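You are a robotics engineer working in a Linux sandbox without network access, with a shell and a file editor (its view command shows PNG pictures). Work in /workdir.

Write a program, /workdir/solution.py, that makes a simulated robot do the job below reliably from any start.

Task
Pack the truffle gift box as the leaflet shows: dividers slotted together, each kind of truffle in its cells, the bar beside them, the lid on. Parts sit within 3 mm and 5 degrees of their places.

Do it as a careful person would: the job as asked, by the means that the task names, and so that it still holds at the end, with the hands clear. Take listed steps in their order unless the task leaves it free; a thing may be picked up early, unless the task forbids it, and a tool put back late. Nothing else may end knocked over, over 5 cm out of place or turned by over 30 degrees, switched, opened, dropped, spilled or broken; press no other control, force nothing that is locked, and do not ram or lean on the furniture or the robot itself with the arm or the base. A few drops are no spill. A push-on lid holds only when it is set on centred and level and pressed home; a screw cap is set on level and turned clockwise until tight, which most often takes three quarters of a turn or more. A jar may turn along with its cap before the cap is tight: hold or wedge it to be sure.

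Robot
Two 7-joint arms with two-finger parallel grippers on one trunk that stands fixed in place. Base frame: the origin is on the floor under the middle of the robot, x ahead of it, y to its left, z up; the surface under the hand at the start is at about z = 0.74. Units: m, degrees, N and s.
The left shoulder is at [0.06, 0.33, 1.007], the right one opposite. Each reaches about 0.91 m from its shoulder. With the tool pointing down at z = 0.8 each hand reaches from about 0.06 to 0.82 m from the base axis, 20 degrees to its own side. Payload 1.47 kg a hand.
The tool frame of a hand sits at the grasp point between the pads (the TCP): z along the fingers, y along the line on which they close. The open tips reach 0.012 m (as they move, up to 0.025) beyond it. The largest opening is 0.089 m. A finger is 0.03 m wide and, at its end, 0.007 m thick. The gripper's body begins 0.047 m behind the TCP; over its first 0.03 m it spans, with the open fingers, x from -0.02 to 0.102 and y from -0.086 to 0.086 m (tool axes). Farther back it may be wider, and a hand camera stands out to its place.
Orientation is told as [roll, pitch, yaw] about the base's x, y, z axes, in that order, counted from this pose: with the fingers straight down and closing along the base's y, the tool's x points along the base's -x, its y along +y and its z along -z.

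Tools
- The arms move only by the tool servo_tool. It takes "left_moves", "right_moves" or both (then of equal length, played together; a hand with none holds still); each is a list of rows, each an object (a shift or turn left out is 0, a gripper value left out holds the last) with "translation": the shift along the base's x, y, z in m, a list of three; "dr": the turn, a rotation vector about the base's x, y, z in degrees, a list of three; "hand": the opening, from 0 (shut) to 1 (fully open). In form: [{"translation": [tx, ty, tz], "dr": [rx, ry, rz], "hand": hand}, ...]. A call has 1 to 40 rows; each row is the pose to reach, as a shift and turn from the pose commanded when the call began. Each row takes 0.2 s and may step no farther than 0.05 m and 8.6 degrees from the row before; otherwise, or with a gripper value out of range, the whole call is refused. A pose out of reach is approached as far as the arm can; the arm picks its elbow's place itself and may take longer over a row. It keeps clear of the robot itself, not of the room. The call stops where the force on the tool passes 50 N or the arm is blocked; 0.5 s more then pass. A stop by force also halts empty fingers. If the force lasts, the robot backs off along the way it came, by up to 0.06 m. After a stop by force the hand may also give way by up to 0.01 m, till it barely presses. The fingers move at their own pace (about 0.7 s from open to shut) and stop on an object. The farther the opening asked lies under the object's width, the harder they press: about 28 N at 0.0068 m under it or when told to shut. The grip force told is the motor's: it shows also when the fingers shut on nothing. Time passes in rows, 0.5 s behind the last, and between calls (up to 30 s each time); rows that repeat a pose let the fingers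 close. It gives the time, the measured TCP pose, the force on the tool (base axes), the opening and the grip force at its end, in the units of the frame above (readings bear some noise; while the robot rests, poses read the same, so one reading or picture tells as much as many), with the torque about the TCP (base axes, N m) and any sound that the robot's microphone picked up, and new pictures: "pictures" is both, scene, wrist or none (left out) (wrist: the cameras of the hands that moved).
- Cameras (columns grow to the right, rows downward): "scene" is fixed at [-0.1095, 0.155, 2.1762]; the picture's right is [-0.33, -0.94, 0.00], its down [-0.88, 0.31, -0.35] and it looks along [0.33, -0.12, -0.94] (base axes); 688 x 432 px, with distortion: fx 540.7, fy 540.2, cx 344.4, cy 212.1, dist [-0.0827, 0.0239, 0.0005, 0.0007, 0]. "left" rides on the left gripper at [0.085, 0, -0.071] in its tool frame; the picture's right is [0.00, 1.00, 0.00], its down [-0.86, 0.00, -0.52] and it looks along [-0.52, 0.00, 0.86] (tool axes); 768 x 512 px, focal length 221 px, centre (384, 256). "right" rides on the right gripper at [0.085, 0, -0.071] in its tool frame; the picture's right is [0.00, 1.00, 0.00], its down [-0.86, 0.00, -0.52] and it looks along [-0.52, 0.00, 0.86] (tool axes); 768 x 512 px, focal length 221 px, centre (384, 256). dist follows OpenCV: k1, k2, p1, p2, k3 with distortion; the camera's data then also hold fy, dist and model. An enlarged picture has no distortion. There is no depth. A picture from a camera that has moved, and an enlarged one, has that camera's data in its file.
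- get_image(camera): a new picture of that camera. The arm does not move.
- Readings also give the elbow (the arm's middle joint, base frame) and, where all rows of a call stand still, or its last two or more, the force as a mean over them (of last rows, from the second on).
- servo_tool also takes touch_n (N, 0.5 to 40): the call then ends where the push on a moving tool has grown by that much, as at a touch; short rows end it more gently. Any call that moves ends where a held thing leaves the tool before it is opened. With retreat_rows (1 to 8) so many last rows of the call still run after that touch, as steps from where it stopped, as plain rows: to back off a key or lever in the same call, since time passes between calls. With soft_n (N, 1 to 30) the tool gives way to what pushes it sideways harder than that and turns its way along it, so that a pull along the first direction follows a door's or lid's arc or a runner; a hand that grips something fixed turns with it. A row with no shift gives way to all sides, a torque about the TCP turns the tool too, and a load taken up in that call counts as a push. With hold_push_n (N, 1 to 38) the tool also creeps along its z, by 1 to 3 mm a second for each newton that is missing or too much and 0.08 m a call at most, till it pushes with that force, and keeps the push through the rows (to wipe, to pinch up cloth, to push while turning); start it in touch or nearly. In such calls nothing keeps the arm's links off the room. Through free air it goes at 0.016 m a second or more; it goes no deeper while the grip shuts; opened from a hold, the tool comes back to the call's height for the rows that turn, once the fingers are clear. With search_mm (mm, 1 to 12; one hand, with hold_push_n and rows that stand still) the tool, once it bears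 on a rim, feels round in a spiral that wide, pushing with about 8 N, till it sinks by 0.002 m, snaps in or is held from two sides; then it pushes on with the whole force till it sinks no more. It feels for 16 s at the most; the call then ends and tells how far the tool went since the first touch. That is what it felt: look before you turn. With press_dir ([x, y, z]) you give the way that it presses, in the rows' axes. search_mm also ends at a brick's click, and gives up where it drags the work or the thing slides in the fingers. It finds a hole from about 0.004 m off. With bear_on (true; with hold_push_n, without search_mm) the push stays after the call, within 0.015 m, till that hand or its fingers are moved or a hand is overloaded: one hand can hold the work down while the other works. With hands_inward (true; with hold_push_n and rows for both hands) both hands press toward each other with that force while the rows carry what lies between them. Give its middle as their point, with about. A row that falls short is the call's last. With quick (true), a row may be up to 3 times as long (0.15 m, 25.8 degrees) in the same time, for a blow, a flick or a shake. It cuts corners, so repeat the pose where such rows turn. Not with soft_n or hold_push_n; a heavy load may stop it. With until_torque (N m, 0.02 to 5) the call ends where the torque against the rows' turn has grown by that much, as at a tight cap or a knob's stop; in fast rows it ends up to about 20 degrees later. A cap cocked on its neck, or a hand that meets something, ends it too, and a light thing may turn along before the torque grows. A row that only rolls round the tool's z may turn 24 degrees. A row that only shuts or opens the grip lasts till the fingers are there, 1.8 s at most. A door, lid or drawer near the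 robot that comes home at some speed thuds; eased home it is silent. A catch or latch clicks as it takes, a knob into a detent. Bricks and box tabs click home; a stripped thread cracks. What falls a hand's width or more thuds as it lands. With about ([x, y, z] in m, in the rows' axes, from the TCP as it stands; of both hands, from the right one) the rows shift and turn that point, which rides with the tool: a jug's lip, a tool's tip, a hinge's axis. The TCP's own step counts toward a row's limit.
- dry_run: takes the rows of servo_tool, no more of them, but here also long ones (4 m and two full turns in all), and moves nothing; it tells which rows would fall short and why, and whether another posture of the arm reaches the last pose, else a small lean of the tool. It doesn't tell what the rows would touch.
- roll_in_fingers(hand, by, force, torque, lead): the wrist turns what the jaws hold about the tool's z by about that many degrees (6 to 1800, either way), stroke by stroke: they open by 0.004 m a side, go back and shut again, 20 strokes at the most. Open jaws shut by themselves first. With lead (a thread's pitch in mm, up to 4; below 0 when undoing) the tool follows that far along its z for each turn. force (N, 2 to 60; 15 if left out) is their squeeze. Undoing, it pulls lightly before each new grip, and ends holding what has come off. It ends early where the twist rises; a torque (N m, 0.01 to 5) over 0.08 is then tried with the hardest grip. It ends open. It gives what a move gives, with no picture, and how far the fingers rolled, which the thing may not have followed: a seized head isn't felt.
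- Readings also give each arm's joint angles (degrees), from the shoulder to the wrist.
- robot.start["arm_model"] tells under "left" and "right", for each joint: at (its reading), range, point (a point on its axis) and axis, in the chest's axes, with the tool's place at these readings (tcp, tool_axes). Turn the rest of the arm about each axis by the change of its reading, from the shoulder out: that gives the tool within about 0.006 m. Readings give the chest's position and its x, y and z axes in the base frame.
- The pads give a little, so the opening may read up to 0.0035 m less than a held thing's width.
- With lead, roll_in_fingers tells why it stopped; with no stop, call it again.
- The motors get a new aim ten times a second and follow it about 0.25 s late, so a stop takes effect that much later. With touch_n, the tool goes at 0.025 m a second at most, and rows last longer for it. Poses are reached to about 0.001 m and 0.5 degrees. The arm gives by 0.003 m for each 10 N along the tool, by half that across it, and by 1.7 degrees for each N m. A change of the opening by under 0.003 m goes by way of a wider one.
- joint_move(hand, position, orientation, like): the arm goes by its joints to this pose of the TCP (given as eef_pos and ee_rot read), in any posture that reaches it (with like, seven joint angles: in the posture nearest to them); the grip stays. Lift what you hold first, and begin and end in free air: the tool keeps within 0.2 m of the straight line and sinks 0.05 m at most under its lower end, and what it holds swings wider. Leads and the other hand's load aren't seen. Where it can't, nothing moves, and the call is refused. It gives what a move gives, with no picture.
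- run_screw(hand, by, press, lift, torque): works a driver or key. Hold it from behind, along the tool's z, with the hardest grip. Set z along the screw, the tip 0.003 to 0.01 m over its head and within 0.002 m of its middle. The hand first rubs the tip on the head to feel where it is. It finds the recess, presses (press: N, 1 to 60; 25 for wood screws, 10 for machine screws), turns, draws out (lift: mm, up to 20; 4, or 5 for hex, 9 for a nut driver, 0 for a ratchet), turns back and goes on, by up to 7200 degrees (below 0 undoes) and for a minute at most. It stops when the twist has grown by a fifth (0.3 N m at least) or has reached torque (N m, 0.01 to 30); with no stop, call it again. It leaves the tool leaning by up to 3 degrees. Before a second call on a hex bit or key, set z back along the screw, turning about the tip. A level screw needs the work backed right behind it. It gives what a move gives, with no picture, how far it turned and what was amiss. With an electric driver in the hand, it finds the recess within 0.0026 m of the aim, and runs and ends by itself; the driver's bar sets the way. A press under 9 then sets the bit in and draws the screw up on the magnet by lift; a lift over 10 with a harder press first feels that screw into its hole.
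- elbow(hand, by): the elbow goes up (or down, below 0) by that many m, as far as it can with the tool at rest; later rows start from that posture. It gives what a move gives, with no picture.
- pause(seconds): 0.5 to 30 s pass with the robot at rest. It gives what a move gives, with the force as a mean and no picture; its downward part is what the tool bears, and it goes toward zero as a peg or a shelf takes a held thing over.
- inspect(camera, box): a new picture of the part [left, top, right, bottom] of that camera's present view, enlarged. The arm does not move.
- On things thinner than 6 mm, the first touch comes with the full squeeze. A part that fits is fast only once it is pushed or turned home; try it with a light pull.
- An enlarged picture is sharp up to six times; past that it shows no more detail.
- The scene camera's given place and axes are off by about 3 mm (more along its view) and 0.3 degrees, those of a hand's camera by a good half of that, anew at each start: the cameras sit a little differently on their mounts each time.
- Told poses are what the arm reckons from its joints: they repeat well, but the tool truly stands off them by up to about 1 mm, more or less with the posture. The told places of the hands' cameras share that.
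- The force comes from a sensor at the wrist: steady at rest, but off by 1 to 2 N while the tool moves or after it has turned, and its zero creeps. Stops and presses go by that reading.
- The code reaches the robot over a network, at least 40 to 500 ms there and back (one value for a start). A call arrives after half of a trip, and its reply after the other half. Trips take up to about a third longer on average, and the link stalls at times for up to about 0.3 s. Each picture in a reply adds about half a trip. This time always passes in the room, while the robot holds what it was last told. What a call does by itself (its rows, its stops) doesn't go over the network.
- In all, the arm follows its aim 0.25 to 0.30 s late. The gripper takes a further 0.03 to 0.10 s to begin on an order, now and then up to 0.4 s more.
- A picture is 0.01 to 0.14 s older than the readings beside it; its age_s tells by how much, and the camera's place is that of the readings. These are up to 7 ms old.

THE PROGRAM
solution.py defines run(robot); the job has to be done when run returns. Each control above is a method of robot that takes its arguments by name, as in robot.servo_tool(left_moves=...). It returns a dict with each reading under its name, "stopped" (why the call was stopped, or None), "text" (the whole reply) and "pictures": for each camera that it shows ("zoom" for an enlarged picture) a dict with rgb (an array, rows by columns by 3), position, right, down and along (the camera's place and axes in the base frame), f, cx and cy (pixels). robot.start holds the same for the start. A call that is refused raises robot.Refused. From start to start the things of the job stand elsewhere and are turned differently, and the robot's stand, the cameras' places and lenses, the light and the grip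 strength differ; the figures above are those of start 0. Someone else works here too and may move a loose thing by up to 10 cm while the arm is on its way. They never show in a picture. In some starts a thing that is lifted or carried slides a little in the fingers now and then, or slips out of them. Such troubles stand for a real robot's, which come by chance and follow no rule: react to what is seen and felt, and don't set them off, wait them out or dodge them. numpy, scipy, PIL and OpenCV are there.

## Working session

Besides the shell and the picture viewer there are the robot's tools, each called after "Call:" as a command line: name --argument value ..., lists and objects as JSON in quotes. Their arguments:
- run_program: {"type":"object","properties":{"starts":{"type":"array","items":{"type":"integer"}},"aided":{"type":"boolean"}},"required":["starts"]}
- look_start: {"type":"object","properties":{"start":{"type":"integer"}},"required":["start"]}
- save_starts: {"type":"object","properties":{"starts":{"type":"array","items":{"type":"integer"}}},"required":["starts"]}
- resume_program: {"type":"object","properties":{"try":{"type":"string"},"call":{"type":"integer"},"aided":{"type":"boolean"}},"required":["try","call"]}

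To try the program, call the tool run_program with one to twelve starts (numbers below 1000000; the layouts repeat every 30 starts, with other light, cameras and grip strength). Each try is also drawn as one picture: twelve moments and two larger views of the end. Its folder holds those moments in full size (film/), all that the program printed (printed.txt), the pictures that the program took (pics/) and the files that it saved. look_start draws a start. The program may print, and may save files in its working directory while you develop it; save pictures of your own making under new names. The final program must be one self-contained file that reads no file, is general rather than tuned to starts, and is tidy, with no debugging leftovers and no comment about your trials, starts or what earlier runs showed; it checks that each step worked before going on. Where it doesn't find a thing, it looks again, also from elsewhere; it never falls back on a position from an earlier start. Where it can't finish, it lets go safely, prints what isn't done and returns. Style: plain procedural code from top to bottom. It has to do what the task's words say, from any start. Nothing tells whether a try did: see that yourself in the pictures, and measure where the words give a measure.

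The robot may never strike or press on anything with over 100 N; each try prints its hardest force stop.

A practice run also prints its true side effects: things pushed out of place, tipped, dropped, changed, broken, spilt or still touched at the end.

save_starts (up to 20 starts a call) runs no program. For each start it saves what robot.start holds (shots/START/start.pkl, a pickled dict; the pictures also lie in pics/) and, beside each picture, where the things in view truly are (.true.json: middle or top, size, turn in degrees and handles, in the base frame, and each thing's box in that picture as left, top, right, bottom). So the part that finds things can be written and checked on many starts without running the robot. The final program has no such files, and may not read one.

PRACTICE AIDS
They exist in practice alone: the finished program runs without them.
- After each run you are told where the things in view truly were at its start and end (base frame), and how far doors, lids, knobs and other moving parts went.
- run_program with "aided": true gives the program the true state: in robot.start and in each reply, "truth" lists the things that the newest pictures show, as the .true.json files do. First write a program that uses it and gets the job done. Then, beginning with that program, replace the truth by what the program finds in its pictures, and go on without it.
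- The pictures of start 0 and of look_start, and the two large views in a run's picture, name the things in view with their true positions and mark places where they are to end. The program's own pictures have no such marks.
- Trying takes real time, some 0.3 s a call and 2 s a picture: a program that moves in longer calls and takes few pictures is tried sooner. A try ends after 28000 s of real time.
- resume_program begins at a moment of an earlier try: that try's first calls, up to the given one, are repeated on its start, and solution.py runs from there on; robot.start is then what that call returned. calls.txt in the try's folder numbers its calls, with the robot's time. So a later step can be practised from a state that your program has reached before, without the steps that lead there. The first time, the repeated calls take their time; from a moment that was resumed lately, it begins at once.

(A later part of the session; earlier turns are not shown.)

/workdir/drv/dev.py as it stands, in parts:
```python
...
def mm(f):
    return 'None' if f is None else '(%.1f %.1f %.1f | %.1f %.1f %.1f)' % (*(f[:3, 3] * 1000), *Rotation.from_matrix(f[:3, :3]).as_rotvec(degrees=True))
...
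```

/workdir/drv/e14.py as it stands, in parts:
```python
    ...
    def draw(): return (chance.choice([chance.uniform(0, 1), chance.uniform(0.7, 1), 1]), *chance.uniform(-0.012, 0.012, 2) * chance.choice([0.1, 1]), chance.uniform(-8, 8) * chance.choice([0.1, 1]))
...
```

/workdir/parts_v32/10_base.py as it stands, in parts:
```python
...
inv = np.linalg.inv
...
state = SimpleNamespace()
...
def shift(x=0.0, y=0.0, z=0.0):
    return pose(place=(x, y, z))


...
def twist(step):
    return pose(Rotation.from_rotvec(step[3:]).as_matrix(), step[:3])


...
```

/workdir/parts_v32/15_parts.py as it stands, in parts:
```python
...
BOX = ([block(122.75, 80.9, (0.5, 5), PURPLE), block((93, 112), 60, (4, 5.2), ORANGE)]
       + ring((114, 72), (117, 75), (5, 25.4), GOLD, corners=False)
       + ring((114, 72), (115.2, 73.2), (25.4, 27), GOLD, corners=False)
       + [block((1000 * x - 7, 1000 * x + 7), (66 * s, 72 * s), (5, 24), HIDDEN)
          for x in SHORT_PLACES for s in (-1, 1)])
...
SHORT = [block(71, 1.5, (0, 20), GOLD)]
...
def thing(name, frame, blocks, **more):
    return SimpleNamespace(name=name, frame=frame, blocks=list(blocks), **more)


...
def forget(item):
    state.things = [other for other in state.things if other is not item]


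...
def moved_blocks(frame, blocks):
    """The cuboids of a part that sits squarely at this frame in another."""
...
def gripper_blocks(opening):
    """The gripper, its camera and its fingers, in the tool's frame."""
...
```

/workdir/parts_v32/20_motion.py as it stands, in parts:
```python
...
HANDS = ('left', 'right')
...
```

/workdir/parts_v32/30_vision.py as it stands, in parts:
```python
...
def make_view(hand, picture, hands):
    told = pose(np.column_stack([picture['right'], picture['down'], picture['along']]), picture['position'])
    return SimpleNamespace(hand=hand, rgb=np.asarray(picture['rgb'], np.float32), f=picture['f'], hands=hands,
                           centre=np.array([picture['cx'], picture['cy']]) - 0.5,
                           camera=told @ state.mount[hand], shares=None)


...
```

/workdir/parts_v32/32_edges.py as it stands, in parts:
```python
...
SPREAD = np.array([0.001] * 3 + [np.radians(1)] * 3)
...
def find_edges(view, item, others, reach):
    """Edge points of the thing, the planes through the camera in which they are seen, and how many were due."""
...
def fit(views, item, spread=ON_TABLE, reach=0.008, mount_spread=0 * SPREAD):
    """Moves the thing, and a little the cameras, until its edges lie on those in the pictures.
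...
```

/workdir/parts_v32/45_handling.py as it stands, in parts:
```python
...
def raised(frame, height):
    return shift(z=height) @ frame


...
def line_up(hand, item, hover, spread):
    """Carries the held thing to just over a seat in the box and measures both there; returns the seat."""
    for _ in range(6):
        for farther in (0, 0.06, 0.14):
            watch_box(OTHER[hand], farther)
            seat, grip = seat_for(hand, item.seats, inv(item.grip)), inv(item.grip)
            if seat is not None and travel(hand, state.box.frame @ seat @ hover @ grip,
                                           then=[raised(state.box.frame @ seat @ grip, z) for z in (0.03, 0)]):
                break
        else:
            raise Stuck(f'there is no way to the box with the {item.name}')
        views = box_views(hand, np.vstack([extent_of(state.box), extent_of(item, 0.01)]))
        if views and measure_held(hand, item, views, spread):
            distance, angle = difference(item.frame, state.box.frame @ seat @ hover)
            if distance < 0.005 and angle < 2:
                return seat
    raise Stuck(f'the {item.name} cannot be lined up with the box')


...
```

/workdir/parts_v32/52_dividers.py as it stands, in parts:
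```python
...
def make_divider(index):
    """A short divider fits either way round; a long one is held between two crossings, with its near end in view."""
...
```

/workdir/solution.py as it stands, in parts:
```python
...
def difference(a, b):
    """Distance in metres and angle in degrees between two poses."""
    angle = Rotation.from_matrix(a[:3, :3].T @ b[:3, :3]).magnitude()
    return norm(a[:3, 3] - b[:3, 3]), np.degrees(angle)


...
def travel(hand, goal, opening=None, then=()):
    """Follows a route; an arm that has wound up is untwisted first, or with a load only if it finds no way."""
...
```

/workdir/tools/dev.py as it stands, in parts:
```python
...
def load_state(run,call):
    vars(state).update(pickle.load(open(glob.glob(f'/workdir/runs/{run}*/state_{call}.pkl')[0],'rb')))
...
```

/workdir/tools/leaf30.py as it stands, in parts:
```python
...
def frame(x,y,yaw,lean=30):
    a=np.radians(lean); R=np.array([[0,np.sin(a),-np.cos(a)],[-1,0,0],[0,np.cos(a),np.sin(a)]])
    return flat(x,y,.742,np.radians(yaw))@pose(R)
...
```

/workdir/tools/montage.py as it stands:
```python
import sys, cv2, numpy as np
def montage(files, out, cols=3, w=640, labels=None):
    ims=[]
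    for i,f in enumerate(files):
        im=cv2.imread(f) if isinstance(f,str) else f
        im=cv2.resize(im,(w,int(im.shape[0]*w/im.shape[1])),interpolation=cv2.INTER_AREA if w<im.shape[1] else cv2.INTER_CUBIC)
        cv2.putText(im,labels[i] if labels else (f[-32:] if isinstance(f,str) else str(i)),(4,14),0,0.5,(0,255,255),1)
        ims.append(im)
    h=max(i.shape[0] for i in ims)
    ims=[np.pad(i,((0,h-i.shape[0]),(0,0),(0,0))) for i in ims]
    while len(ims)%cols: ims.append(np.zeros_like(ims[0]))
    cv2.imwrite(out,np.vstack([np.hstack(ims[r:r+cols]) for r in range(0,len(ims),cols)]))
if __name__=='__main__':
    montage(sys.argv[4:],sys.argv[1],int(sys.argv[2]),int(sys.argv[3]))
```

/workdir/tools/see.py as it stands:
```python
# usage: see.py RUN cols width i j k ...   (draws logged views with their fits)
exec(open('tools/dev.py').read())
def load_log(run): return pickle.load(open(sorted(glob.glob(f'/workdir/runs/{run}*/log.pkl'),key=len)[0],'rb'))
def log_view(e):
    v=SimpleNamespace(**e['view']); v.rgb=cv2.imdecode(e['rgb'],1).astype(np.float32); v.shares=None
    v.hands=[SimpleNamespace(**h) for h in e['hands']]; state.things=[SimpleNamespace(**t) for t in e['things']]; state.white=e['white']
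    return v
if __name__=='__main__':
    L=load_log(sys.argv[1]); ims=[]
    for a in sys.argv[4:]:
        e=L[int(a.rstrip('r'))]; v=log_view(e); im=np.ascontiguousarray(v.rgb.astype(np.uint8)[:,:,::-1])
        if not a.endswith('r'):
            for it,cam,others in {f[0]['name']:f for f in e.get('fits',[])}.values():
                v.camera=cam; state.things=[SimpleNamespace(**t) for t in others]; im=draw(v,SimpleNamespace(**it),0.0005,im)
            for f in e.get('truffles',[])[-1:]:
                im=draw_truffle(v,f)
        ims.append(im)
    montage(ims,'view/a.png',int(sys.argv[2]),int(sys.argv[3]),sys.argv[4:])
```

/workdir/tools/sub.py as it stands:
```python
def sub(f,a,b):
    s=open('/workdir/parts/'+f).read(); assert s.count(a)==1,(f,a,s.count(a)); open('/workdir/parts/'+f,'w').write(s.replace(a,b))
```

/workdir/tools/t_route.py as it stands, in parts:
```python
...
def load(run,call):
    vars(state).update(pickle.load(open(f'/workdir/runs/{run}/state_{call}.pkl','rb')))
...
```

View /workdir/view/a.png

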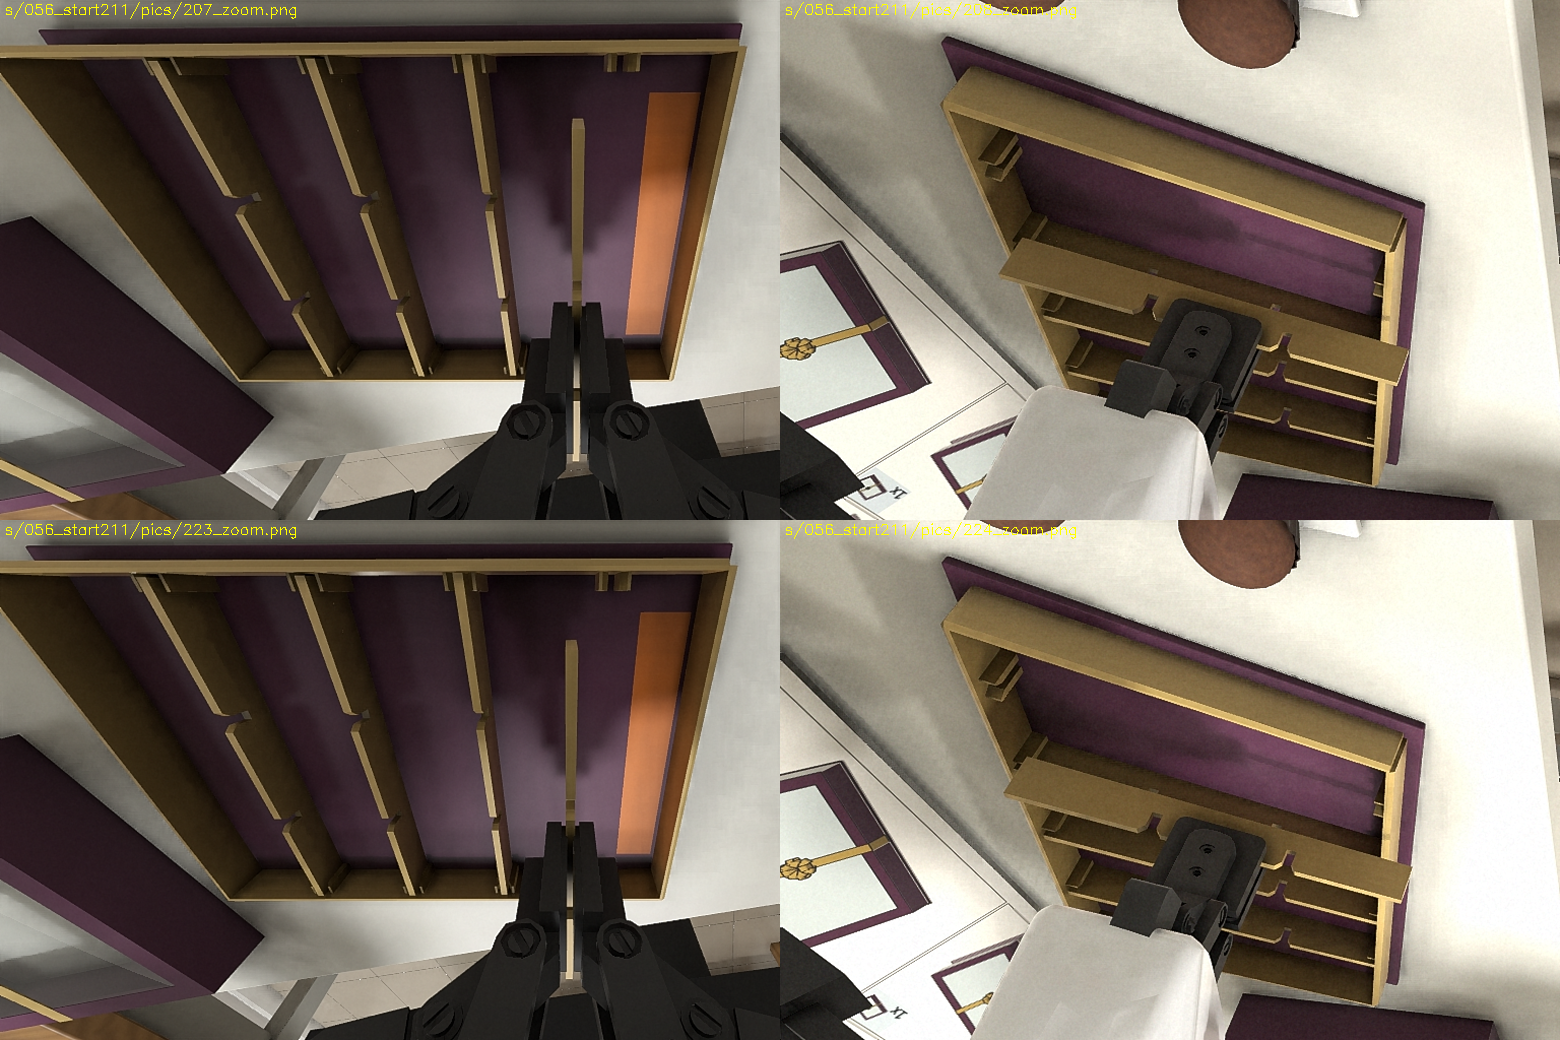

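```bash
cd /workdir; grep -n "^def take_view" -B 32 -A 30 solution.py; grep -n "^def visible_edges" -A 42 solution.py; cat runs/056_start211/pics/207_zoom.json; grep -n "^def run" -A 40 solution.py; grep -n "^def seat_for" -A 16 solution.py
```

```text
911-    share = fit(views, item, spread, reach)
912-    item.blocks = list(BAR)
913-    return share
914-
915-
916-def turn_right_way(views, item):
917-    """Of the four ways in which a cuboid fills its outline, takes that in which its notches or letters show best."""
918-    half = shift(z=item.blocks[0][5] / 2)
919-    frames = [item.frame @ half @ flip @ inv(half) for flip in (np.eye(4), *(turn(axis, 180) for axis in 'xyz'))]
920-    along = np.arange(-14, 15)[:, None, None] * [0.0005, 0, 0]
921-    contrasts = np.zeros((4, 13))
922-    for view, (i, frame) in itertools.product(views, enumerate(frames)):
923-        pixels = project(view, apply(frame, item.signs + along))
924-        profile = sample(tints(cv2.GaussianBlur(view.rgb, (0, 0), 1.2)), pixels)
925-        steps = [norm(profile[8:21] - beside, axis=2) for beside in (profile[:13], profile[16:])]
926-        eye = view.camera[:3, 3]
927-        hidden = cast([thing('', frame, item.blocks)], eye, apply(frame, item.signs) - eye)[0] < 0.97
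928-        contrasts[i] += np.where(hidden, 0.2, np.sqrt(np.minimum(*steps))).mean(1)
929-    item.frame = frames[contrasts.max(1).argmax()]
930-
931-
932-# ---------------------------------------------------------------- looking
933-
934-CUBE = corners_of([block(1000, 1000, 1000, HIDDEN)])
935-WIDE_SIDES = ([-0.08, 0.08, 0.33], [-0.08, -0.08, 0.33])
936-NEAR_SIDES = ([-0.07, -0.05, 0.24], [-0.03, 0.06, 0.22])
937-PARKING = {'left': tool_at((0.38, 0.47, 1.12), 270), 'right': tool_at((0.38, -0.42, 1.12), 270)}
938-SURVEY = {'left': [tool_at((0.55, 0.45, 1.15), 270), tool_at((0.52, 0.22, 1.15), 270)],
939-          'right': [tool_at((0.4, -0.2, 1.15), 340), tool_at((0.6, -0.22, 1.15), 340),
940-                    tool_at((0.52, 0.02, 1.15), 0)]}
941-
942-
943:def take_view(hand, window):
944-    picture = state.robot.inspect(camera=hand, box=[int(edge) for edge in window])['pictures']['zoom']
945-    return make_view(hand, picture, [gripper(h) for h in HANDS])
946-
947-
948-def snap(hand, points):
949-    """A picture enlarged to these points."""
950-    lens = state.lens[hand]
951-    size = np.array(lens.rgb.shape[1::-1])
952-    pixels = np.clip(project(lens, apply(inv(tool(hand)), points)), 0, size)
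953-    low, high = pixels.min(0) - 6, pixels.max(0) + 6
954-    half = np.array([3, 2]) * int(np.clip(((high - low) / [6, 4]).max() + 1, 22, size[0] // 6))
955-    middle = np.clip((low + high) // 2, half, size - half)
956-    return take_view(hand, [*(middle - half), *(middle + half)])
957-
958-
959-def extent_of(item, margin=0.0):
960-    corners = corners_of(item.blocks)
961-    return apply(item.frame, np.where(CUBE < 0, corners.min(0) - margin, corners.max(0) + margin))
962-
963-
964-def share_in_sight(hand, frame, points, things):
965-    """The share of the points that this hand's camera would see, clear of its fingers, from a tool pose."""
966-    eye = (frame @ state.lens[hand].camera)[:3, 3]
967-    x, y, z = ((points - eye) @ frame[:3, :3]).T
968-    depth, _ = cast(things, eye, points - eye)
969-    return np.mean((x < 0.28 * z) & (x > -0.68 * z) & (abs(y) < 1.1 * z) & (depth > 0.9))
970-
971-
972-def look_from(hand, points, offset, opening=None, avoid=(), yaws=None):
973-    """Brings the camera to about this offset from the points, and takes a picture of them."""
668:def visible_edges(view, item, others, reach):
669-    """The edge points that should show between two colours, with a step across and along each in pixels."""
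670-    points, ways = edge_points(item.blocks)
671-    pixels = project(view, apply(item.frame, points))
672-    along = unit(project(view, apply(item.frame, points + 1e-4 * ways)) - pixels)
673-    depth = apply(inv(view.camera) @ item.frame, points)[:, 2]
674-    inside = (depth > 0.03) & (pixels > 8).all(1) & (pixels < np.subtract(view.rgb.shape[1::-1], 8)).all(1)
675-    points, pixels, along, depth = points[inside], pixels[inside], along[inside], depth[inside]
676-    across = along @ [[0, 1], [-1, 0]] * np.maximum(1, reach / 8 * view.f / depth)[:, None]
677-    probes = pixels[:, None] + np.array([-2.7, -0.1, 0.1, 2.7])[:, None] * across[:, None]
678-    hit, colour = cast([item] + others + view.hands, view.camera[:3, 3], rays(view, probes.reshape(-1, 2)))
679-    hit, colour = hit.reshape(-1, 4), colour.reshape(-1, 4)
680-    contrast = COLOURS[colour[:, 2] % HIDDEN, :2] - COLOURS[colour[:, 1] % HIDDEN, :2]
681-    shows = ((abs(hit[:, 1:3].min(1) - depth) < 0.002) & (colour != HIDDEN).all(1) & (norm(contrast, axis=1) > 0.15)
682-             & (colour[:, 0] == colour[:, 1]) & (colour[:, 2] == colour[:, 3]))
683-    return points[shows], pixels[shows], across[shows], along[shows], depth[shows], contrast[shows]
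684-
685-
686-def find_edges(view, item, others, reach):
687-    """Edge points of the thing, the planes through the camera in which they are seen, and how many were due."""
688-    points, pixels, across, along, depth, contrast = visible_edges(view, item, others, reach)
689-    if not len(points):
690-        return points, points, 0
691-    steps = np.arange(-22, 23) / 2
692-    line = pixels[:, None] + steps[:, None] * across[:, None]
693-    profile = np.mean([sample(view.rgb, line + k * along[:, None]) for k in range(-2, 3)], 0)
694-    window = [profile[:, 6 + k:len(steps) - 6 + k] for k in range(-6, 7)]
695-    before, after = np.mean(window[:3], 0), np.mean(window[-3:], 0)
696-    found = (tints(after) - tints(before))[..., :2]
697-    mismatch = norm(found - contrast[:, None], axis=2) / norm(contrast, axis=1)[:, None]
698-    change = unit(after - before)
699-    strength = ((window[8] - window[4]) * change).sum(2) * np.clip(1.5 * (0.85 - mismatch), 0, 1)
700-    metres = steps[6:-6] * (norm(across, axis=1) * depth / view.f)[:, None]
701-    best = np.arange(len(points)), (strength * np.exp(-0.5 * (metres / reach) ** 2)).argmax(1)
702-    rise = np.array([((w - before) * change).sum(2)[best] for w in window[2:11]])
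703-    fine = 2 - 0.5 * (rise[1:] + rise[:-1]).sum(0) / 2 / (norm(after - before, axis=2)[best] + 1e-6)
704-    good = (strength[best] > 3) & (abs(fine) < 1)
705-    seen = pixels + (steps[6:-6][best[1]] + fine)[:, None] * across
706-    planes = unit(np.cross(rays(view, seen), rays(view, seen + along))) @ view.camera[:3, :3]
707-    return points[good], planes[good], len(points)
708-
709-
710-def fit(views, item, spread=ON_TABLE, reach=0.008, mount_spread=0 * SPREAD):
{"position": [0.5618, 0.0058, 0.8871], "right": [-0.2533, -0.9673, -0.0049], "down": [-0.8266, 0.2139, 0.5206], "along": [-0.5025, 0.1359, -0.8539], "f": 324.6, "cx": 565.0, "cy": 267.8, "age_s": 0.043}1991:def run(robot):
1992-    begin(robot)
1993-    steps = [('finding the parts', get_ready, ()),
1994-             ('the short dividers', fit_dividers, [range(4)]),
1995-             ('the long dividers', fit_dividers, [range(4, 6)]),
1996-             ('the truffles', pack_truffles, ()),
1997-             ('the bar', pack_bar, ()),
1998-             ('the lid', close_lid, ())]
1999-    for number, (_, step, arguments) in enumerate(steps):
2000-        try:
2001-            step(*arguments)
2002-        except (Stuck, robot.Refused) as trouble:
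2003-            print(f'Stopped: {trouble}. Not done:', ', '.join(name for name, _, _ in steps[number:]))
2004-            break
2005-    else:
2006-        print('The box is packed and closed.')
2007-    for hand in HANDS:
2008-        withdraw(hand)
1124:def seat_for(hand, seats, grip):
1125-    """Of these seats in the box, the lowest that this grip can serve, with the least turning; or None."""
1126-    outline, things, usable = outline_of(hand, 0.03), named('leaflet') + named('wall'), []
1127-    for seat in seats:
1128-        goal = state.box.frame @ seat @ grip
1129-        if all(within_reach(hand, raised(goal, z)) for z in (0, 0.05)) and clearance(goal, outline, things, 0) > 0.005:
1130-            usable.append((effort(hand, state.aim[hand], goal) + 200000 * seat[2, 3], seat))
1131-    return min(usable, key=lambda option: option[0])[1] if usable else None
1132-
1133-
1134-def clear_of_box(hand, seat, grip, opening):
1135-    """The seat, raised until the fingers have room to open there."""
1136-    outline = outline_of(hand, opening)
1137-    return next(raised(seat, z) for z in np.arange(0, 0.2, 0.0005)
1138-                if clearance(state.box.frame @ raised(seat, z) @ grip, outline, [state.box]) > 0.0013)
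1139-
1140-
```

```bash
cd /workdir && cat tools/dev.py | head -60; cat tools/shares.py | head -30; grep -n "state\.[a-z_]* *=\|state\.[a-z_]*, state" solution.py | head -40; ls runs | grep -E "start(1|31|61|91|121|151|181|211)$"; grep -n "^def hand_shape\|^def hand_thing\|^def gripper_blocks" -A 16 solution.py
```

```text
import sys,pickle,glob,json,time
sys.path.insert(0,'/workdir/tools')
for f in sorted(glob.glob('/workdir/parts/*.py')): exec(compile(open(f).read(),f,'exec'))
from montage import montage
np.set_printoptions(suppress=True,linewidth=170,precision=4)
def survey_log(s): return pickle.load(open([p for r in ('009','010','011') for p in glob.glob(f'/workdir/runs/{r}_start{s}/log.pkl')][0],'rb'))
def truth_of(s):
    out={}
    for c in ('scene','left','right'):
        for t in json.load(open(f'/workdir/shots/{s}/pics/000_{c}.true.json'))['things']: out[(t['name'],tuple(t['centre']))]=t
    return list(out.values())
def dev_views(L):
    state.mount={'left':np.eye(4),'right':np.eye(4)}; V=[]
    for p in L:
        state.reply=p['state']
        V.append(make_view(p['hand'],p,[thing('hand',tool(h),gripper_blocks(float(reading(h,'width')))) for h in ('left','right')])); V[-1].p=p
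    state.white={h:white_of([v for v in V[:5] if v.hand==h]) for h in ('left','right')}
    return V
def desc(f): return '%.3f %.3f %4.0f'%(f[0,3],f[1,3],heading(f[:3,0]))
COARSE=pickle.load(open('/workdir/view/coarse.pkl','rb'))
def draw(view,item,reach=0.001,im=None):
    if im is None: im=np.ascontiguousarray(np.clip(view.rgb,0,255).astype(np.uint8)[:,:,::-1])
    others=[t for t in state.things if t is not item]
    P,px,*_=visible_edges(view,item,others,reach)
    Q,N,_=find_edges(view,item,others,reach)
    for u in px: cv2.circle(im,tuple(np.round(u*16).astype(int)),16,(0,0,255),-1,cv2.LINE_AA,4)
    if len(Q):
        e=(apply(inv(view.camera)@item.frame,Q)*N).sum(1)
        for u,r in zip(project(view,apply(item.frame,Q)),e): cv2.circle(im,tuple(np.round(u*16).astype(int)),18,(0,255,0) if abs(r)<0.0005 else (255,255,0),-1,cv2.LINE_AA,4)
    return im
def draw_truffle(view,frame):
    im=np.ascontiguousarray(np.clip(view.rgb,0,255).astype(np.uint8)[:,:,::-1])
    P=apply(frame,SKIN); front=((view.camera[:3,3]-P)*(SKIN_NORMALS@frame[:3,:3].T)).sum(1)>0
    for u,p in zip(project(view,P[front]),PAPER[front]): cv2.circle(im,tuple(np.round(u).astype(int)),2,(0,255,255) if p else (255,0,0),-1)
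    return im
def scene(s):
    L=survey_log(s); c=COARSE[s]
    box=thing('box',c['box'],BOX); lid=thing('lid',c['lid'],LID); rack=thing('rack',c['rack'],RACK+racked(range(6))); bar=thing('bar',c['bar'],BAR)
    state.things=[thing('leaflet',c['leaf'],LEAFLET),box,lid,rack,bar]
    return L,dev_views(L)
def load_state(run,call):
    vars(state).update(pickle.load(open(glob.glob(f'/workdir/runs/{run}*/state_{call}.pkl')[0],'rb')))
def mm(f):
    return 'None' if f is None else '(%.1f %.1f %.1f | %.1f %.1f %.1f)' % (*(f[:3, 3] * 1000), *Rotation.from_matrix(f[:3, :3]).as_rotvec(degrees=True))
import sys
exec(open('tools/see.py').read().split("if __name__")[0])
L=load_log(sys.argv[1]); ims=[]
pal=np.array([[200,200,200],[110,40,120],[200,170,40],[255,120,0],[0,0,255],[140,80,50],[0,255,255],[0,200,0],[255,0,80]],float)
for a in sys.argv[2:]:
    v=log_view(L[int(a)]); s=shares(v)
    ims+= [np.ascontiguousarray(v.rgb.astype(np.uint8)[:,:,::-1]), np.ascontiguousarray(np.einsum('chw,ck->hwk',s,pal).astype(np.uint8)[:,:,::-1])]
montage(ims,'view/a.png',4,450,[a for a in sys.argv[2:] for _ in (0,1)])
181:    state.things = [other for other in state.things if other is not item]
323:    state.reply = state.robot.servo_tool(**{hand + '_moves': rows}, **options)
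365:        state.reply = state.robot.joint_move(hand=hand, position=goal[:3, 3].tolist(),
486:    if state.watching == hand:
487:        state.watching = None
1148:        state.watching = hand
1153:    hands = [hand] + [state.watching] * (state.watching == OTHER[hand])
1399:    state.robot, state.reply, state.things = robot, robot.start, []
1400:    state.aim = {hand: tool(hand) for hand in HANDS}
1401:    state.held, state.watching = dict.fromkeys(HANDS), None
1402:    state.packed, state.flat_spots, state.false_spots = [], [], []
1403:    state.mount = {hand: np.eye(4) for hand in HANDS}
1404:    state.lens = {hand: make_view(hand, robot.start['pictures'][hand], []) for hand in HANDS}
1411:    state.white = {hand: white_of([view for view in views if view.hand == hand]) for hand in HANDS}
1421:    state.things = things if worst > 0.35 else []
1703:            state.things = [item for item in state.things if item.name != 'truffle']
1705:            state.false_spots = []
002_start1
009_start1
019_start1
021_start1
029_start1
031_start31
038_start1
039_start1
049_start121
056_start211
222:def gripper_blocks(opening):
223-    """The gripper, its camera and its fingers, in the tool's frame."""
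224-    tip, half = 1000 * tip_depth(opening), 500 * opening
225-    blocks = [block((-24, 30), 52, (-100, -47), HIDDEN), block(45, 50, (-280, -100), HIDDEN),
226-              block((-56, -30), 18, (-121, -79), HIDDEN), block((71, 108), 17, (-98, -62), HIDDEN),
227-              block((30, 80), 8, (-125, -85), HIDDEN)]
228-    for s in (-1, 1):
229-        blocks += [block(16, (s * half, s * (half + 6.6)), (tip - 9, tip), HIDDEN),
230-                   block(16, (s * half, s * (half + 13.5)), (tip - 42, tip - 9), HIDDEN),
231-                   block(14, (s * half, s * (half + 28)), (-47, tip - 42), HIDDEN),
232-                   block(8, (s * half, s * (53 + 0.76 * half)), (-62, tip - 58), HIDDEN)]
233-    return blocks
234-
235-
236-# ---------------------------------------------------------------- moving the arms
237-
238-HANDS = ('left', 'right')
```

```bash
cd /workdir && grep -n "^def make_view" -A 22 solution.py; grep -n "^def gripper(" -A 8 solution.py; grep -n "^def white_of" -A 12 solution.py;  grep -n "^def tints" -A 10 solution.py; ls runs/049_start121 | head -20; cat tools/see.py | head -30; cat runs/056_start211/pics/208_zoom.json; ls runs/056_start211/pics | head -30 | tr '\n' ' '; sed -n 1396,1430p solution.py
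```

```text
498:def make_view(hand, picture, hands):
499-    told = pose(np.column_stack([picture['right'], picture['down'], picture['along']]), picture['position'])
500-    return SimpleNamespace(hand=hand, rgb=np.asarray(picture['rgb'], np.float32), f=picture['f'], hands=hands,
501-                           centre=np.array([picture['cx'], picture['cy']]) - 0.5,
502-                           camera=told @ state.mount[hand], shares=None)
503-
504-
505-def project(view, points):
506-    seen = apply(inv(view.camera), points)
507-    return seen[..., :2] / np.maximum(seen[..., 2:], 1e-3) * view.f + view.centre
508-
509-
510-def rays(view, pixels):
511-    flat = (pixels - view.centre) / view.f
512-    return np.concatenate([flat, np.ones_like(flat[..., :1])], -1) @ view.camera[:3, :3].T
513-
514-
515-def sample(image, pixels):
516-    """The image's values at these pixels, zero outside it."""
517-    flat = np.clip(pixels, -9, 9999).astype(np.float32).reshape(-1, 2)
518-    padded = np.resize(flat, (len(flat) // 1000 + 1, 1000, 2))
519-    values = cv2.remap(image, padded, None, cv2.INTER_LINEAR).reshape(-1, *image.shape[2:])
520-    return values[:len(flat)].reshape(*pixels.shape[:-1], *image.shape[2:])
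258:def gripper(hand):
259-    return thing('hand', tool(hand), gripper_blocks(width(hand)))
260-
261-
262-def bearing(hand, place):
263-    return heading(place - SHOULDER[hand])
264-
265-
266-def yaw_and_lean(frame):
557:def white_of(views):
558-    """The tint of the bright, unclipped pixels: table, leaflet and wall."""
559-    rgb = np.vstack([view.rgb[::4, ::4].reshape(-1, 3) for view in views])
560-    every = tints(rgb)
561-    unclipped = every[rgb.max(1) < 250]
562-    bright = unclipped[unclipped[:, 2] > np.percentile(unclipped[:, 2], 60)]
563-    return np.float32([*np.median(bright[:, :2], 0), np.percentile(every[:, 2], 80)])
564-
565-
566-def shares(view):
567-    """For each colour, a picture of how likely each pixel is to show it; wood counts as gold."""
568-    if view.shares is None:
569-        found = tints(cv2.GaussianBlur(view.rgb, (0, 0), 0.8)) - state.white[view.hand]
552:def tints(rgb):
553-    level = np.log(np.maximum(rgb, 0) + 8)
554-    return np.stack([level[..., 0] - level[..., 1], level[..., 2] - level[..., 1], level.mean(-1)], -1)
555-
556-
557-def white_of(views):
558-    """The tint of the bright, unclipped pixels: table, leaflet and wall."""
559-    rgb = np.vstack([view.rgb[::4, ::4].reshape(-1, 3) for view in views])
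560-    every = tints(rgb)
561-    unclipped = every[rgb.max(1) < 250]
562-    bright = unclipped[unclipped[:, 2] > np.percentile(unclipped[:, 2], 60)]
calls.txt
film
film.png
log.pkl
notes.txt
pics
printed.txt
solution.py
state_101.pkl
state_111.pkl
state_151.pkl
state_169.pkl
state_187.pkl
state_195.pkl
state_21.pkl
state_232.pkl
state_284.pkl
state_313.pkl
state_340.pkl
state_36.pkl
# usage: see.py RUN cols width i j k ...   (draws logged views with their fits)
exec(open('tools/dev.py').read())
def load_log(run): return pickle.load(open(sorted(glob.glob(f'/workdir/runs/{run}*/log.pkl'),key=len)[0],'rb'))
def log_view(e):
    v=SimpleNamespace(**e['view']); v.rgb=cv2.imdecode(e['rgb'],1).astype(np.float32); v.shares=None
    v.hands=[SimpleNamespace(**h) for h in e['hands']]; state.things=[SimpleNamespace(**t) for t in e['things']]; state.white=e['white']
    return v
if __name__=='__main__':
    L=load_log(sys.argv[1]); ims=[]
    for a in sys.argv[4:]:
        e=L[int(a.rstrip('r'))]; v=log_view(e); im=np.ascontiguousarray(v.rgb.astype(np.uint8)[:,:,::-1])
        if not a.endswith('r'):
            for it,cam,others in {f[0]['name']:f for f in e.get('fits',[])}.values():
                v.camera=cam; state.things=[SimpleNamespace(**t) for t in others]; im=draw(v,SimpleNamespace(**it),0.0005,im)
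            for f in e.get('truffles',[])[-1:]:
                im=draw_truffle(v,f)
        ims.append(im)
    montage(ims,'view/a.png',int(sys.argv[2]),int(sys.argv[3]),sys.argv[4:])
{"position": [0.2653, -0.3425, 1.0599], "right": [-0.9654, -0.2607, 0.0046], "down": [-0.1216, 0.4655, 0.8766], "along": [-0.2306, 0.8458, -0.4811], "f": 882.6, "cx": 1120.0, "cy": 512.0, "age_s": 0.031}000_left.json 000_left.png 000_right.json 000_right.png 000_scene.json 000_scene.png 008_zoom.json 008_zoom.png 012_zoom.json 012_zoom.png 018_zoom.json 018_zoom.png 021_zoom.json 021_zoom.png 025_zoom.json 025_zoom.png 029_zoom.json 029_zoom.png 033_zoom.json 033_zoom.png 036_zoom.json 036_zoom.png 040_zoom.json 040_zoom.png 043_zoom.json 043_zoom.png 050_zoom.json 050_zoom.png 053_zoom.json 053_zoom.png 
def begin(robot):
    """Sets up what the program keeps track of: the arms, the cameras and the things on the table."""
    state.robot, state.reply, state.things = robot, robot.start, []
    state.aim = {hand: tool(hand) for hand in HANDS}
    state.held, state.watching = dict.fromkeys(HANDS), None
    state.packed, state.flat_spots, state.false_spots = [], [], []
    state.mount = {hand: np.eye(4) for hand in HANDS}
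    state.lens = {hand: make_view(hand, robot.start['pictures'][hand], []) for hand in HANDS}
    for hand in HANDS:
        state.lens[hand].camera = inv(tool(hand)) @ state.lens[hand].camera


def find_things(views):
    """Makes a model of the table from these pictures; True if every large thing shows well in them."""
    state.white = {hand: white_of([view for view in views if view.hand == hand]) for hand in HANDS}
    worst, foot = search(views, LEAFLET_MARKS, [0])
    things = [thing('leaflet', foot @ turn('y', LEAFLET_LEAN), LEAFLET),
              thing('wall', foot @ shift(WALL_BEHIND_LEAFLET - 0.01), WALL)]
    for name, blocks, pattern in (('box', BOX, BOX_MARKS), ('rack', RACK + racked(range(6)), rack_marks(range(6))),
                                  ('lid', LID, LID_MARKS), ('bar', BAR, BAR_MARKS)):
        score, frame = search(views, pattern, range(0, 360, 4), things)
        things.append(thing(name, frame, blocks, marks=pattern))
        setattr(state, name, things[-1])
        worst = min(worst, score)
    state.things = things if worst > 0.35 else []
    return worst > 0.35


def calibrate(hand):
    """Finds how the camera sits on this hand, from pictures of the box with the hand turned all ways."""
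    park(OTHER[hand])
    for _ in range(3):
        before, views = state.box.frame, []
        for wrist, offset in CALIBRATION_VIEWS:
```

```bash
cd /workdir && cat > tools/t_held.py <<'EOF'
exec(open('tools/see.py').read().split("if __name__")[0])
R='runs/056_start211/pics/'
def pic(n):
    p=json.load(open(R+'%03d_zoom.json'%n)); p['rgb']=cv2.imread(R+'%03d_zoom.png'%n)[:,:,::-1].copy(); return p
load_state('049_start121',36)
state.mount={h:np.eye(4) for h in HANDS}
state.things=[t for t in state.things if t.name!='divider']
state.box.blocks=list(BOX)
for i in range(3): state.box.blocks+=moved_blocks(make_divider(i).seats[0],SHORT)
def views_of(a):
    vs=[make_view(h,pic(n),[]) for h,n in (('left',a),('right',a+1))]
    tools=[v.camera@inv(state.lens[v.hand].camera) for v in vs]
    for v in vs: v.hands=[thing('hand',tools[0],gripper_blocks(0.002)),thing('hand',tools[1],gripper_blocks(0.004))]
    return vs,tools[0]
vs,T=views_of(207)
print('box old',mm(state.box.frame))
for r in (0.03,0.016,0.008): print(fit(vs,state.box,reach=r),mm(state.box.frame))
ims=[]
SP=SPREAD*[3,0.4,2,0.7,3,0.4]
for a in (207,211,215,219,223,228):
    vs,T=views_of(a)
    q=fit(vs,state.box)
    print(a,'box %.2f'%q,mm(state.box.frame),'tool in box',mm(inv(state.box.frame)@T))
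    d=make_divider(3); state.things.append(d)
    for seat in d.seats[:1]:
        for sx in (-1,1):
            d.frame=state.box.frame@seat@shift(0.016*sx,0.014*np.sign((inv(state.box.frame@seat)@T)[1,3]),0.036)
            f0=d.frame
            if abs((inv(T)@f0)[0,3])>0.012: continue
            print('   guess grip',mm(inv(T)@f0))
            for reach in (0.008,0.016):
                d.frame=f0; cams=[v.camera for v in vs]
                q=fit(vs,d,SP,reach)
                print('   reach',reach,'%.2f'%q,mm(inv(f0)@d.frame),[ (len(find_edges(v,d,[t for t in state.things if t is not d],0.0005)[0]),find_edges(v,d,[t for t in state.things if t is not d],0.0005)[2]) for v in vs])
                if reach==0.008 and a in (207,223): ims+=[draw(v,d,0.0005) for v in vs]
                for v,c in zip(vs,cams): v.camera=c
    state.things.remove(d) if False else forget(d)
if ims: montage(ims,'view/a.png',2,780)
EOF
python3 tools/t_held.py
```

```text
box old (511.5 89.3 740.2 | 0.2 -0.1 -104.1)
0.820054945054945 (512.7 85.7 740.9 | -0.3 -0.1 -104.4)
0.8255494505494505 (512.8 85.7 740.9 | -0.3 -0.1 -104.4)
0.8255494505494505 (512.8 85.6 740.9 | -0.3 -0.1 -104.4)
207 box 0.82 (512.7 85.7 740.9 | -0.3 -0.1 -104.4) tool in box (64.7 -18.0 75.5 | -127.4 -126.6 0.8)
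   guess grip (2.1 2.1 34.5 | 179.4 -0.6 -0.2)
   reach 0.008 0.90 (0.2 0.5 -0.3 | -0.4 0.5 -0.1) [(56, 59), (9, 13)]
   reach 0.016 0.92 (0.2 0.5 -0.2 | -0.4 0.5 -0.1) [(56, 59), (9, 13)]
211 box 0.83 (512.4 85.6 740.9 | -0.3 -0.1 -104.4) tool in box (65.9 -19.9 71.5 | -125.5 -125.4 -2.2)
   guess grip (2.4 1.1 30.6 | 179.2 -0.1 4.4)
   reach 0.008 0.94 (0.5 -0.1 -2.6 | 0.3 -3.5 -0.0) [(49, 49), (7, 12)]
   reach 0.016 0.92 (0.5 -0.1 -2.6 | 0.3 -3.5 -0.1) [(49, 49), (11, 16)]
215 box 0.82 (512.6 85.6 741.0 | -0.3 -0.1 -104.4) tool in box (65.7 -18.4 74.9 | -127.3 -127.0 0.7)
   guess grip (2.5 1.0 33.8 | 179.6 -0.2 -0.3)
   reach 0.008 0.92 (-0.3 -0.1 -0.9 | 0.2 0.3 -0.1) [(48, 50), (11, 12)]
   reach 0.016 0.94 (-0.3 -0.1 -0.8 | 0.2 0.3 -0.1) [(47, 49), (10, 12)]
219 box 0.83 (512.5 85.7 741.0 | -0.3 -0.1 -104.4) tool in box (65.9 -19.9 71.9 | -125.6 -125.4 -2.7)
   guess grip (2.3 0.9 31.1 | 179.4 -0.1 4.7)
   reach 0.008 0.95 (0.3 -0.3 -4.0 | 0.3 -2.1 -0.1) [(51, 51), (11, 14)]
   reach 0.016 0.92 (0.5 -0.2 -3.0 | 0.4 -2.9 -0.1) [(49, 49), (11, 15)]
223 box 0.82 (512.6 85.6 741.0 | -0.3 -0.1 -104.4) tool in box (65.6 -19.0 74.4 | -127.2 -126.9 0.4)
   guess grip (3.0 1.2 33.4 | 179.6 -0.2 0.1)
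   reach 0.008 0.89 (-0.7 -0.1 -1.8 | 0.1 0.8 -0.1) [(49, 51), (9, 14)]
   reach 0.016 0.89 (-0.5 -0.1 -0.9 | 0.1 -0.1 -0.1) [(47, 49), (11, 15)]
228 box 0.83 (512.4 85.7 741.0 | -0.3 -0.1 -104.4) tool in box (66.0 -19.9 71.1 | -125.5 -125.4 -2.9)
   guess grip (2.3 0.7 30.3 | 179.4 -0.1 4.9)
   reach 0.008 0.91 (0.6 -0.3 -3.7 | 0.4 -3.1 -0.1) [(49, 49), (16, 21)]
   reach 0.016 0.93 (0.5 -0.2 -3.7 | 0.5 -3.2 -0.1) [(49, 49), (17, 20)]
```

```bash
cd /workdir && cat > tools/t_held2.py <<'EOF'
exec(open('tools/t_held.py').read().split("ims=[]")[0])
SP=SPREAD*[3,0.4,2,0.7,3,0.4]; print(SP)
rng=np.random.default_rng(0); ims=[]
for a in (207,215,223):
    vs,T=views_of(a); fit(vs,state.box); cams=[v.camera for v in vs]
    d=make_divider(3); state.things.append(d); seat=d.seats[0]
    f0=[f for f in (state.box.frame@seat@shift(0.016*sx,0.014*np.sign((inv(state.box.frame@seat)@T)[1,3]),0.036) for sx in (-1,1)) if abs((inv(T)@f0_ if False else inv(T)@f)[0,3])<0.012][0]
    for k in range(8):
        d.frame=f0@twist(rng.normal(size=6)*[0.001,0.0003,0.001,0.005,0.01,0.003]); g=d.frame
        q=fit(vs,d,SP,0.008); p=inv(f0)@d.frame
        print(a,'prior',mm(inv(f0)@g),'%.2f'%q,mm(p))
        if abs(p[0,2])>0.04 and len(ims)<4: ims+=[draw(v,d,0.0005) for v in vs]
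        for v,c in zip(vs,cams): v.camera=c
    forget(d)
if ims: montage(ims,'view/a.png',2,780)
print(len(ims))
EOF
python3 tools/t_held2.py; grep -n "line_up(" -B 3 -A 8 parts/5*.py | grep -v "^--" | cut -c1-160 | tail -42
```

```text
box old (511.5 89.3 740.2 | 0.2 -0.1 -104.1)
0.820054945054945 (512.7 85.7 740.9 | -0.3 -0.1 -104.4)
0.8255494505494505 (512.8 85.7 740.9 | -0.3 -0.1 -104.4)
0.8255494505494505 (512.8 85.6 740.9 | -0.3 -0.1 -104.4)
[0.003  0.0004 0.002  0.0122 0.0524 0.007 ]
207 prior (0.1 -0.0 0.6 | 0.0 -0.3 0.1) 0.90 (0.2 0.5 -0.1 | -0.4 0.5 -0.1)
207 prior (1.3 0.3 -0.7 | -0.4 -0.4 0.0) 0.91 (0.3 0.6 -0.4 | -0.5 0.5 -0.2)
207 prior (-2.3 -0.1 -1.2 | -0.2 -0.3 -0.1) 0.92 (0.2 0.5 -0.5 | -0.6 0.6 -0.1)
207 prior (0.4 0.3 -0.1 | 0.4 -0.4 0.1) 0.90 (0.3 0.7 -0.3 | -0.0 0.4 -0.2)
207 prior (0.9 0.0 -0.7 | -0.3 -0.3 0.0) 0.91 (0.2 0.5 -0.2 | -0.5 0.5 -0.1)
207 prior (-1.0 -0.1 -0.2 | 0.2 0.1 0.1) 0.93 (0.2 0.6 -0.3 | -0.4 0.5 -0.1)
207 prior (-0.7 -0.0 0.8 | 0.4 -0.7 0.3) 0.89 (0.1 0.6 -0.1 | -0.2 0.5 -0.1)
207 prior (1.3 0.2 0.3 | -0.1 0.8 0.3) 0.92 (0.3 0.6 -0.3 | -0.4 0.6 -0.1)
215 prior (1.8 0.4 0.4 | -0.3 -0.0 0.1) 0.94 (-0.2 -0.1 -0.8 | 0.2 0.2 -0.2)
215 prior (-1.3 0.1 0.4 | 0.2 -0.7 -0.1) 0.94 (-0.3 -0.0 -0.8 | 0.3 0.2 -0.2)
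215 prior (-0.4 -0.4 1.7 | -0.1 0.2 -0.0) 0.92 (-0.3 -0.3 -0.6 | -0.1 0.4 -0.1)
215 prior (1.6 0.4 0.6 | -0.6 0.0 0.1) 0.92 (-0.3 -0.1 -0.8 | 0.0 0.2 -0.2)
215 prior (1.0 -0.2 1.8 | -0.4 -0.4 0.2) 0.92 (-0.2 -0.3 -0.6 | -0.2 0.4 -0.0)
215 prior (0.0 0.6 0.2 | -0.2 -0.2 -0.2) 0.92 (-0.3 0.1 -0.9 | 0.4 0.1 -0.3)
215 prior (-1.3 0.2 0.6 | 0.4 -0.4 0.3) 0.92 (-0.2 -0.1 -0.8 | 0.4 0.3 -0.1)
215 prior (-0.3 0.5 -0.4 | -0.2 0.1 0.2) 0.92 (-0.2 -0.0 -0.9 | 0.3 0.2 -0.2)
223 prior (0.2 -0.2 -1.3 | -0.4 0.3 0.2) 0.90 (-0.8 -0.3 -2.7 | -0.3 1.8 0.0)
223 prior (-0.2 -0.3 0.9 | -0.4 -0.4 0.1) 0.88 (-0.7 -0.3 -1.5 | -0.3 0.8 0.0)
223 prior (-2.3 0.1 -0.6 | 0.0 -0.0 0.0) 0.89 (-0.6 -0.0 -1.6 | 0.2 0.6 -0.1)
223 prior (0.7 -0.2 1.4 | 0.2 0.5 0.2) 0.86 (-0.3 -0.2 -0.1 | 0.1 -0.6 0.0)
223 prior (0.8 0.3 0.1 | -0.4 -0.1 -0.1) 0.89 (-0.7 -0.0 -1.8 | 0.0 0.7 -0.2)
223 prior (-1.4 0.1 -0.6 | -0.3 -0.6 0.0) 0.91 (-0.7 -0.1 -1.9 | -0.0 0.8 -0.1)
223 prior (0.4 0.4 -0.0 | 0.3 0.8 0.2) 0.89 (-0.6 0.1 -1.7 | 0.5 0.7 -0.1)
223 prior (-2.4 0.4 0.3 | 0.1 0.2 0.1) 0.89 (-0.7 0.1 -1.7 | 0.4 0.7 -0.1)
0
parts/52_dividers.py-43-    for tries, nudge in enumerate(NUDGES):
parts/52_dividers.py-44-        for height in (0.06, 0.036) if tries else (0.036,):
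parts/52_dividers.py-45-            hover = shift(-0.016 * np.sign(divider.grip[0, 0]), 0.014, height)
parts/52_dividers.py:46:            seat = line_up(hand, divider, hover, SPREAD * [3, 0.4, 2, 0.7, 3, 0.4])
parts/52_dividers.py-47-        goal = state.box.frame @ seat @ shift(*nudge) @ inv(divider.grip)
parts/52_dividers.py-48-        play(hand, path(hand, state.aim[hand], raised(goal, 0.03), 0.006) + [raised(goal, 0.026)] * 2)
parts/52_dividers.py-49-        if lower(hand, goal, 3) < 0.0203 and lower(hand, raised(goal, -0.004), 8) < 0.006:
parts/52_dividers.py-50-            let_go(hand, thickness_of(divider) + FINGER_ROOM)
parts/52_dividers.py-51-            move(hand, raised(goal, 0.04))
parts/52_dividers.py-52-            return joins_box(box_views(hand, extent_of(state.box)), divider, seat, SPREAD * [0.3, 1, 2, 2, 3, 1])
parts/52_dividers.py-53-        move(hand, raised(goal, 0.036), step=0.006)
parts/52_dividers.py-54-    raise Stuck('a divider does not go in')
parts/56_bar_lid.py-30-def insert_bar(hand, bar):
parts/56_bar_lid.py-31-    """Stands the bar on the orange strip; True if it is seen to be there."""
parts/56_bar_lid.py-32-    for nudge in (-0.0004, -0.002, 0.001):
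parts/56_bar_lid.py:33:        seat = line_up(hand, bar, shift(z=0.042), SPREAD * [2, 0.4, 2, 2, 3, 0.5])
parts/56_bar_lid.py-34-        goal = state.box.frame @ shift(nudge) @ clear_of_box(hand, seat, inv(bar.grip), 0.026) @ inv(bar.grip)
parts/56_bar_lid.py-35-        move(hand, raised(goal, 0.03))
parts/56_bar_lid.py-36-        if lower(hand, goal, 5) < 0.008:
parts/56_bar_lid.py-37-            break
parts/56_bar_lid.py-38-        move(hand, raised(goal, 0.04), step=0.006)
parts/56_bar_lid.py-39-    else:
parts/56_bar_lid.py-40-        raise Stuck('the bar does not go in')
parts/56_bar_lid.py-41-    let_go(hand, 0.026)
parts/56_bar_lid.py-115-def lower_lid(hand, lid):
parts/56_bar_lid.py-116-    """Brings the held lid level over the box and down on it; returns its seat, or None if it was laid aside."""
parts/56_bar_lid.py-117-    for _ in range(4):
parts/56_bar_lid.py:118:        seat = line_up(hand, lid, shift(z=0.04), SPREAD * [2, 2, 2, 3, 3, 3])
parts/56_bar_lid.py-119-        if box_was_moved() and lay_aside(hand, lid):
parts/56_bar_lid.py-120-            return None
parts/56_bar_lid.py-121-        goal = state.box.frame @ seat @ inv(lid.grip)
parts/56_bar_lid.py-122-        move(hand, raised(goal, 0.034))
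parts/56_bar_lid.py-123-        if lower(hand, goal, 6) < 0.003:
parts/56_bar_lid.py-124-            return seat
parts/56_bar_lid.py-125-        move(hand, raised(goal, 0.04), step=0.006)
parts/56_bar_lid.py-126-    raise Stuck('the lid does not go on')
```

```bash
cd /workdir && grep -n "^def raised" -A 3 solution.py && python3 - <<'EOF'
exec(open('tools/sub.py').read())
sub('45_handling.py', '''    """Carries the held thing to just over a seat in the box and measures both there; returns the seat."""
    for _ in range(6):
        for farther in (0, 0.06, 0.14):''', '''    """Carries the held thing to just over a seat in the box and measures both there; returns the seat.

    Where the measurements do not settle, the thing is held higher, so that it shows against another background.
    """
    for over in [raised(hover, z) for z in np.repeat([0, 0, 0.012, 0.024, 0.04], 2)]:
        for farther in (0, 0.06, 0.14):''')
sub('45_handling.py', "travel(hand, state.box.frame @ seat @ hover @ grip,", "travel(hand, state.box.frame @ seat @ over @ grip,")
sub('45_handling.py', "difference(item.frame, state.box.frame @ seat @ hover)", "difference(item.frame, state.box.frame @ seat @ over)")
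EOF
./build.sh && diff final_v32.py solution.py; grep -n "seats *=" solution.py; cat tools/endcheck.py | head -40
```

```text
1052:def raised(frame, height):
1053-    return shift(z=height) @ frame
1054-
1055-
2011 solution.py
1186,1187c1186,1190
<     """Carries the held thing to just over a seat in the box and measures both there; returns the seat."""
<     for _ in range(6):
---
>     """Carries the held thing to just over a seat in the box and measures both there; returns the seat.
> 
>     Where the measurements do not settle, the thing is held higher, so that it shows against another background.
>     """
>     for over in [raised(hover, z) for z in np.repeat([0, 0, 0.012, 0.024, 0.04], 2)]:
1191c1194
<             if seat is not None and travel(hand, state.box.frame @ seat @ hover @ grip,
---
>             if seat is not None and travel(hand, state.box.frame @ seat @ over @ grip,
1198c1201
<             distance, angle = difference(item.frame, state.box.frame @ seat @ hover)
---
>             distance, angle = difference(item.frame, state.box.frame @ seat @ over)
1483:        seats = [shift(SHORT_PLACES[index], 0, FLOOR) @ turn('z', yaw) for yaw in (90, -90)]
1487:        seats = [shift(LONG_MIDDLE, LONG_PLACES[index - 4], FLOOR)]
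1490:                 index=index, colour=GOLD, depth=0.01, holds=holds, seats=seats, signs=np.array(notches))
1748:    seats = [[raised(cell_frame(*cell), 0.0005) @ foot @ outward @ turn('y', -lean) @ inv(outward) @ inv(foot)
1764:            seats = [[cell_frame(*cell) @ turn('z', yaw + askew + flip) for flip in (0, 180)]
1883:    bar.seats = [shift(BAR_PLACE, 0, FLOOR) @ turn('z', yaw) for yaw in (90, -90)]
1976:    lid.seats = [shift(z=FLOOR) @ turn('z', yaw) for yaw in (0, 180)]
# usage: endcheck.py FILE ; lines: start bx by byaw | 4 shorts x y yaw | 2 longs | 9 truffles x y (cocoa, coconut, pistachio)
import sys, numpy as np
COL=[-91,-42,7,56]; ROW=[49,0,-49]; PAT=[[0,1,2,3],[3,0,1,2],[2,3,0,1]]
for line in open(sys.argv[1]):
    a=[[float(v) for v in p.split()] for p in line.split('|')]
    s,bx,by,yaw=a[0]; D=np.array(a[1]).reshape(6,3); T=np.array(a[2]).reshape(9,2)
    want=np.array([(x,0) for x in (-66.5,-17.5,31.5,80.5)])
    def loc(P,y):
        c,n=np.cos(np.radians(y)),np.sin(np.radians(y)); return (P-[bx,by])@np.array([[c,-n],[n,c]])
    def errs(y):
        d=loc(D[:,:2],y); e=[np.linalg.norm(want-p,axis=1).min() for p in d[:4]]+[min(np.hypot(p[0]+12.5,abs(p[1])-24.5),99) for p in d[4:]]
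        t=[min(np.hypot(p[0]-COL[c],p[1]-ROW[r]) for r in range(3) for c in range(4) if PAT[r][c]==i//3) for i,p in enumerate(loc(T,y))]
        return np.array(e),np.array(t)
    y=min(yaw+np.linspace(-.5,.5,11),key=lambda y:(errs(y)[0]**2).sum())
    e,t=errs(y); ang=abs((D[:,2]-yaw+45)%90-45).max()
    print(int(s),'dividers max %.1f mm %.0f deg; truffles max %.1f mean %.1f'%(e.max(),ang,t.max(),t.mean()))
```

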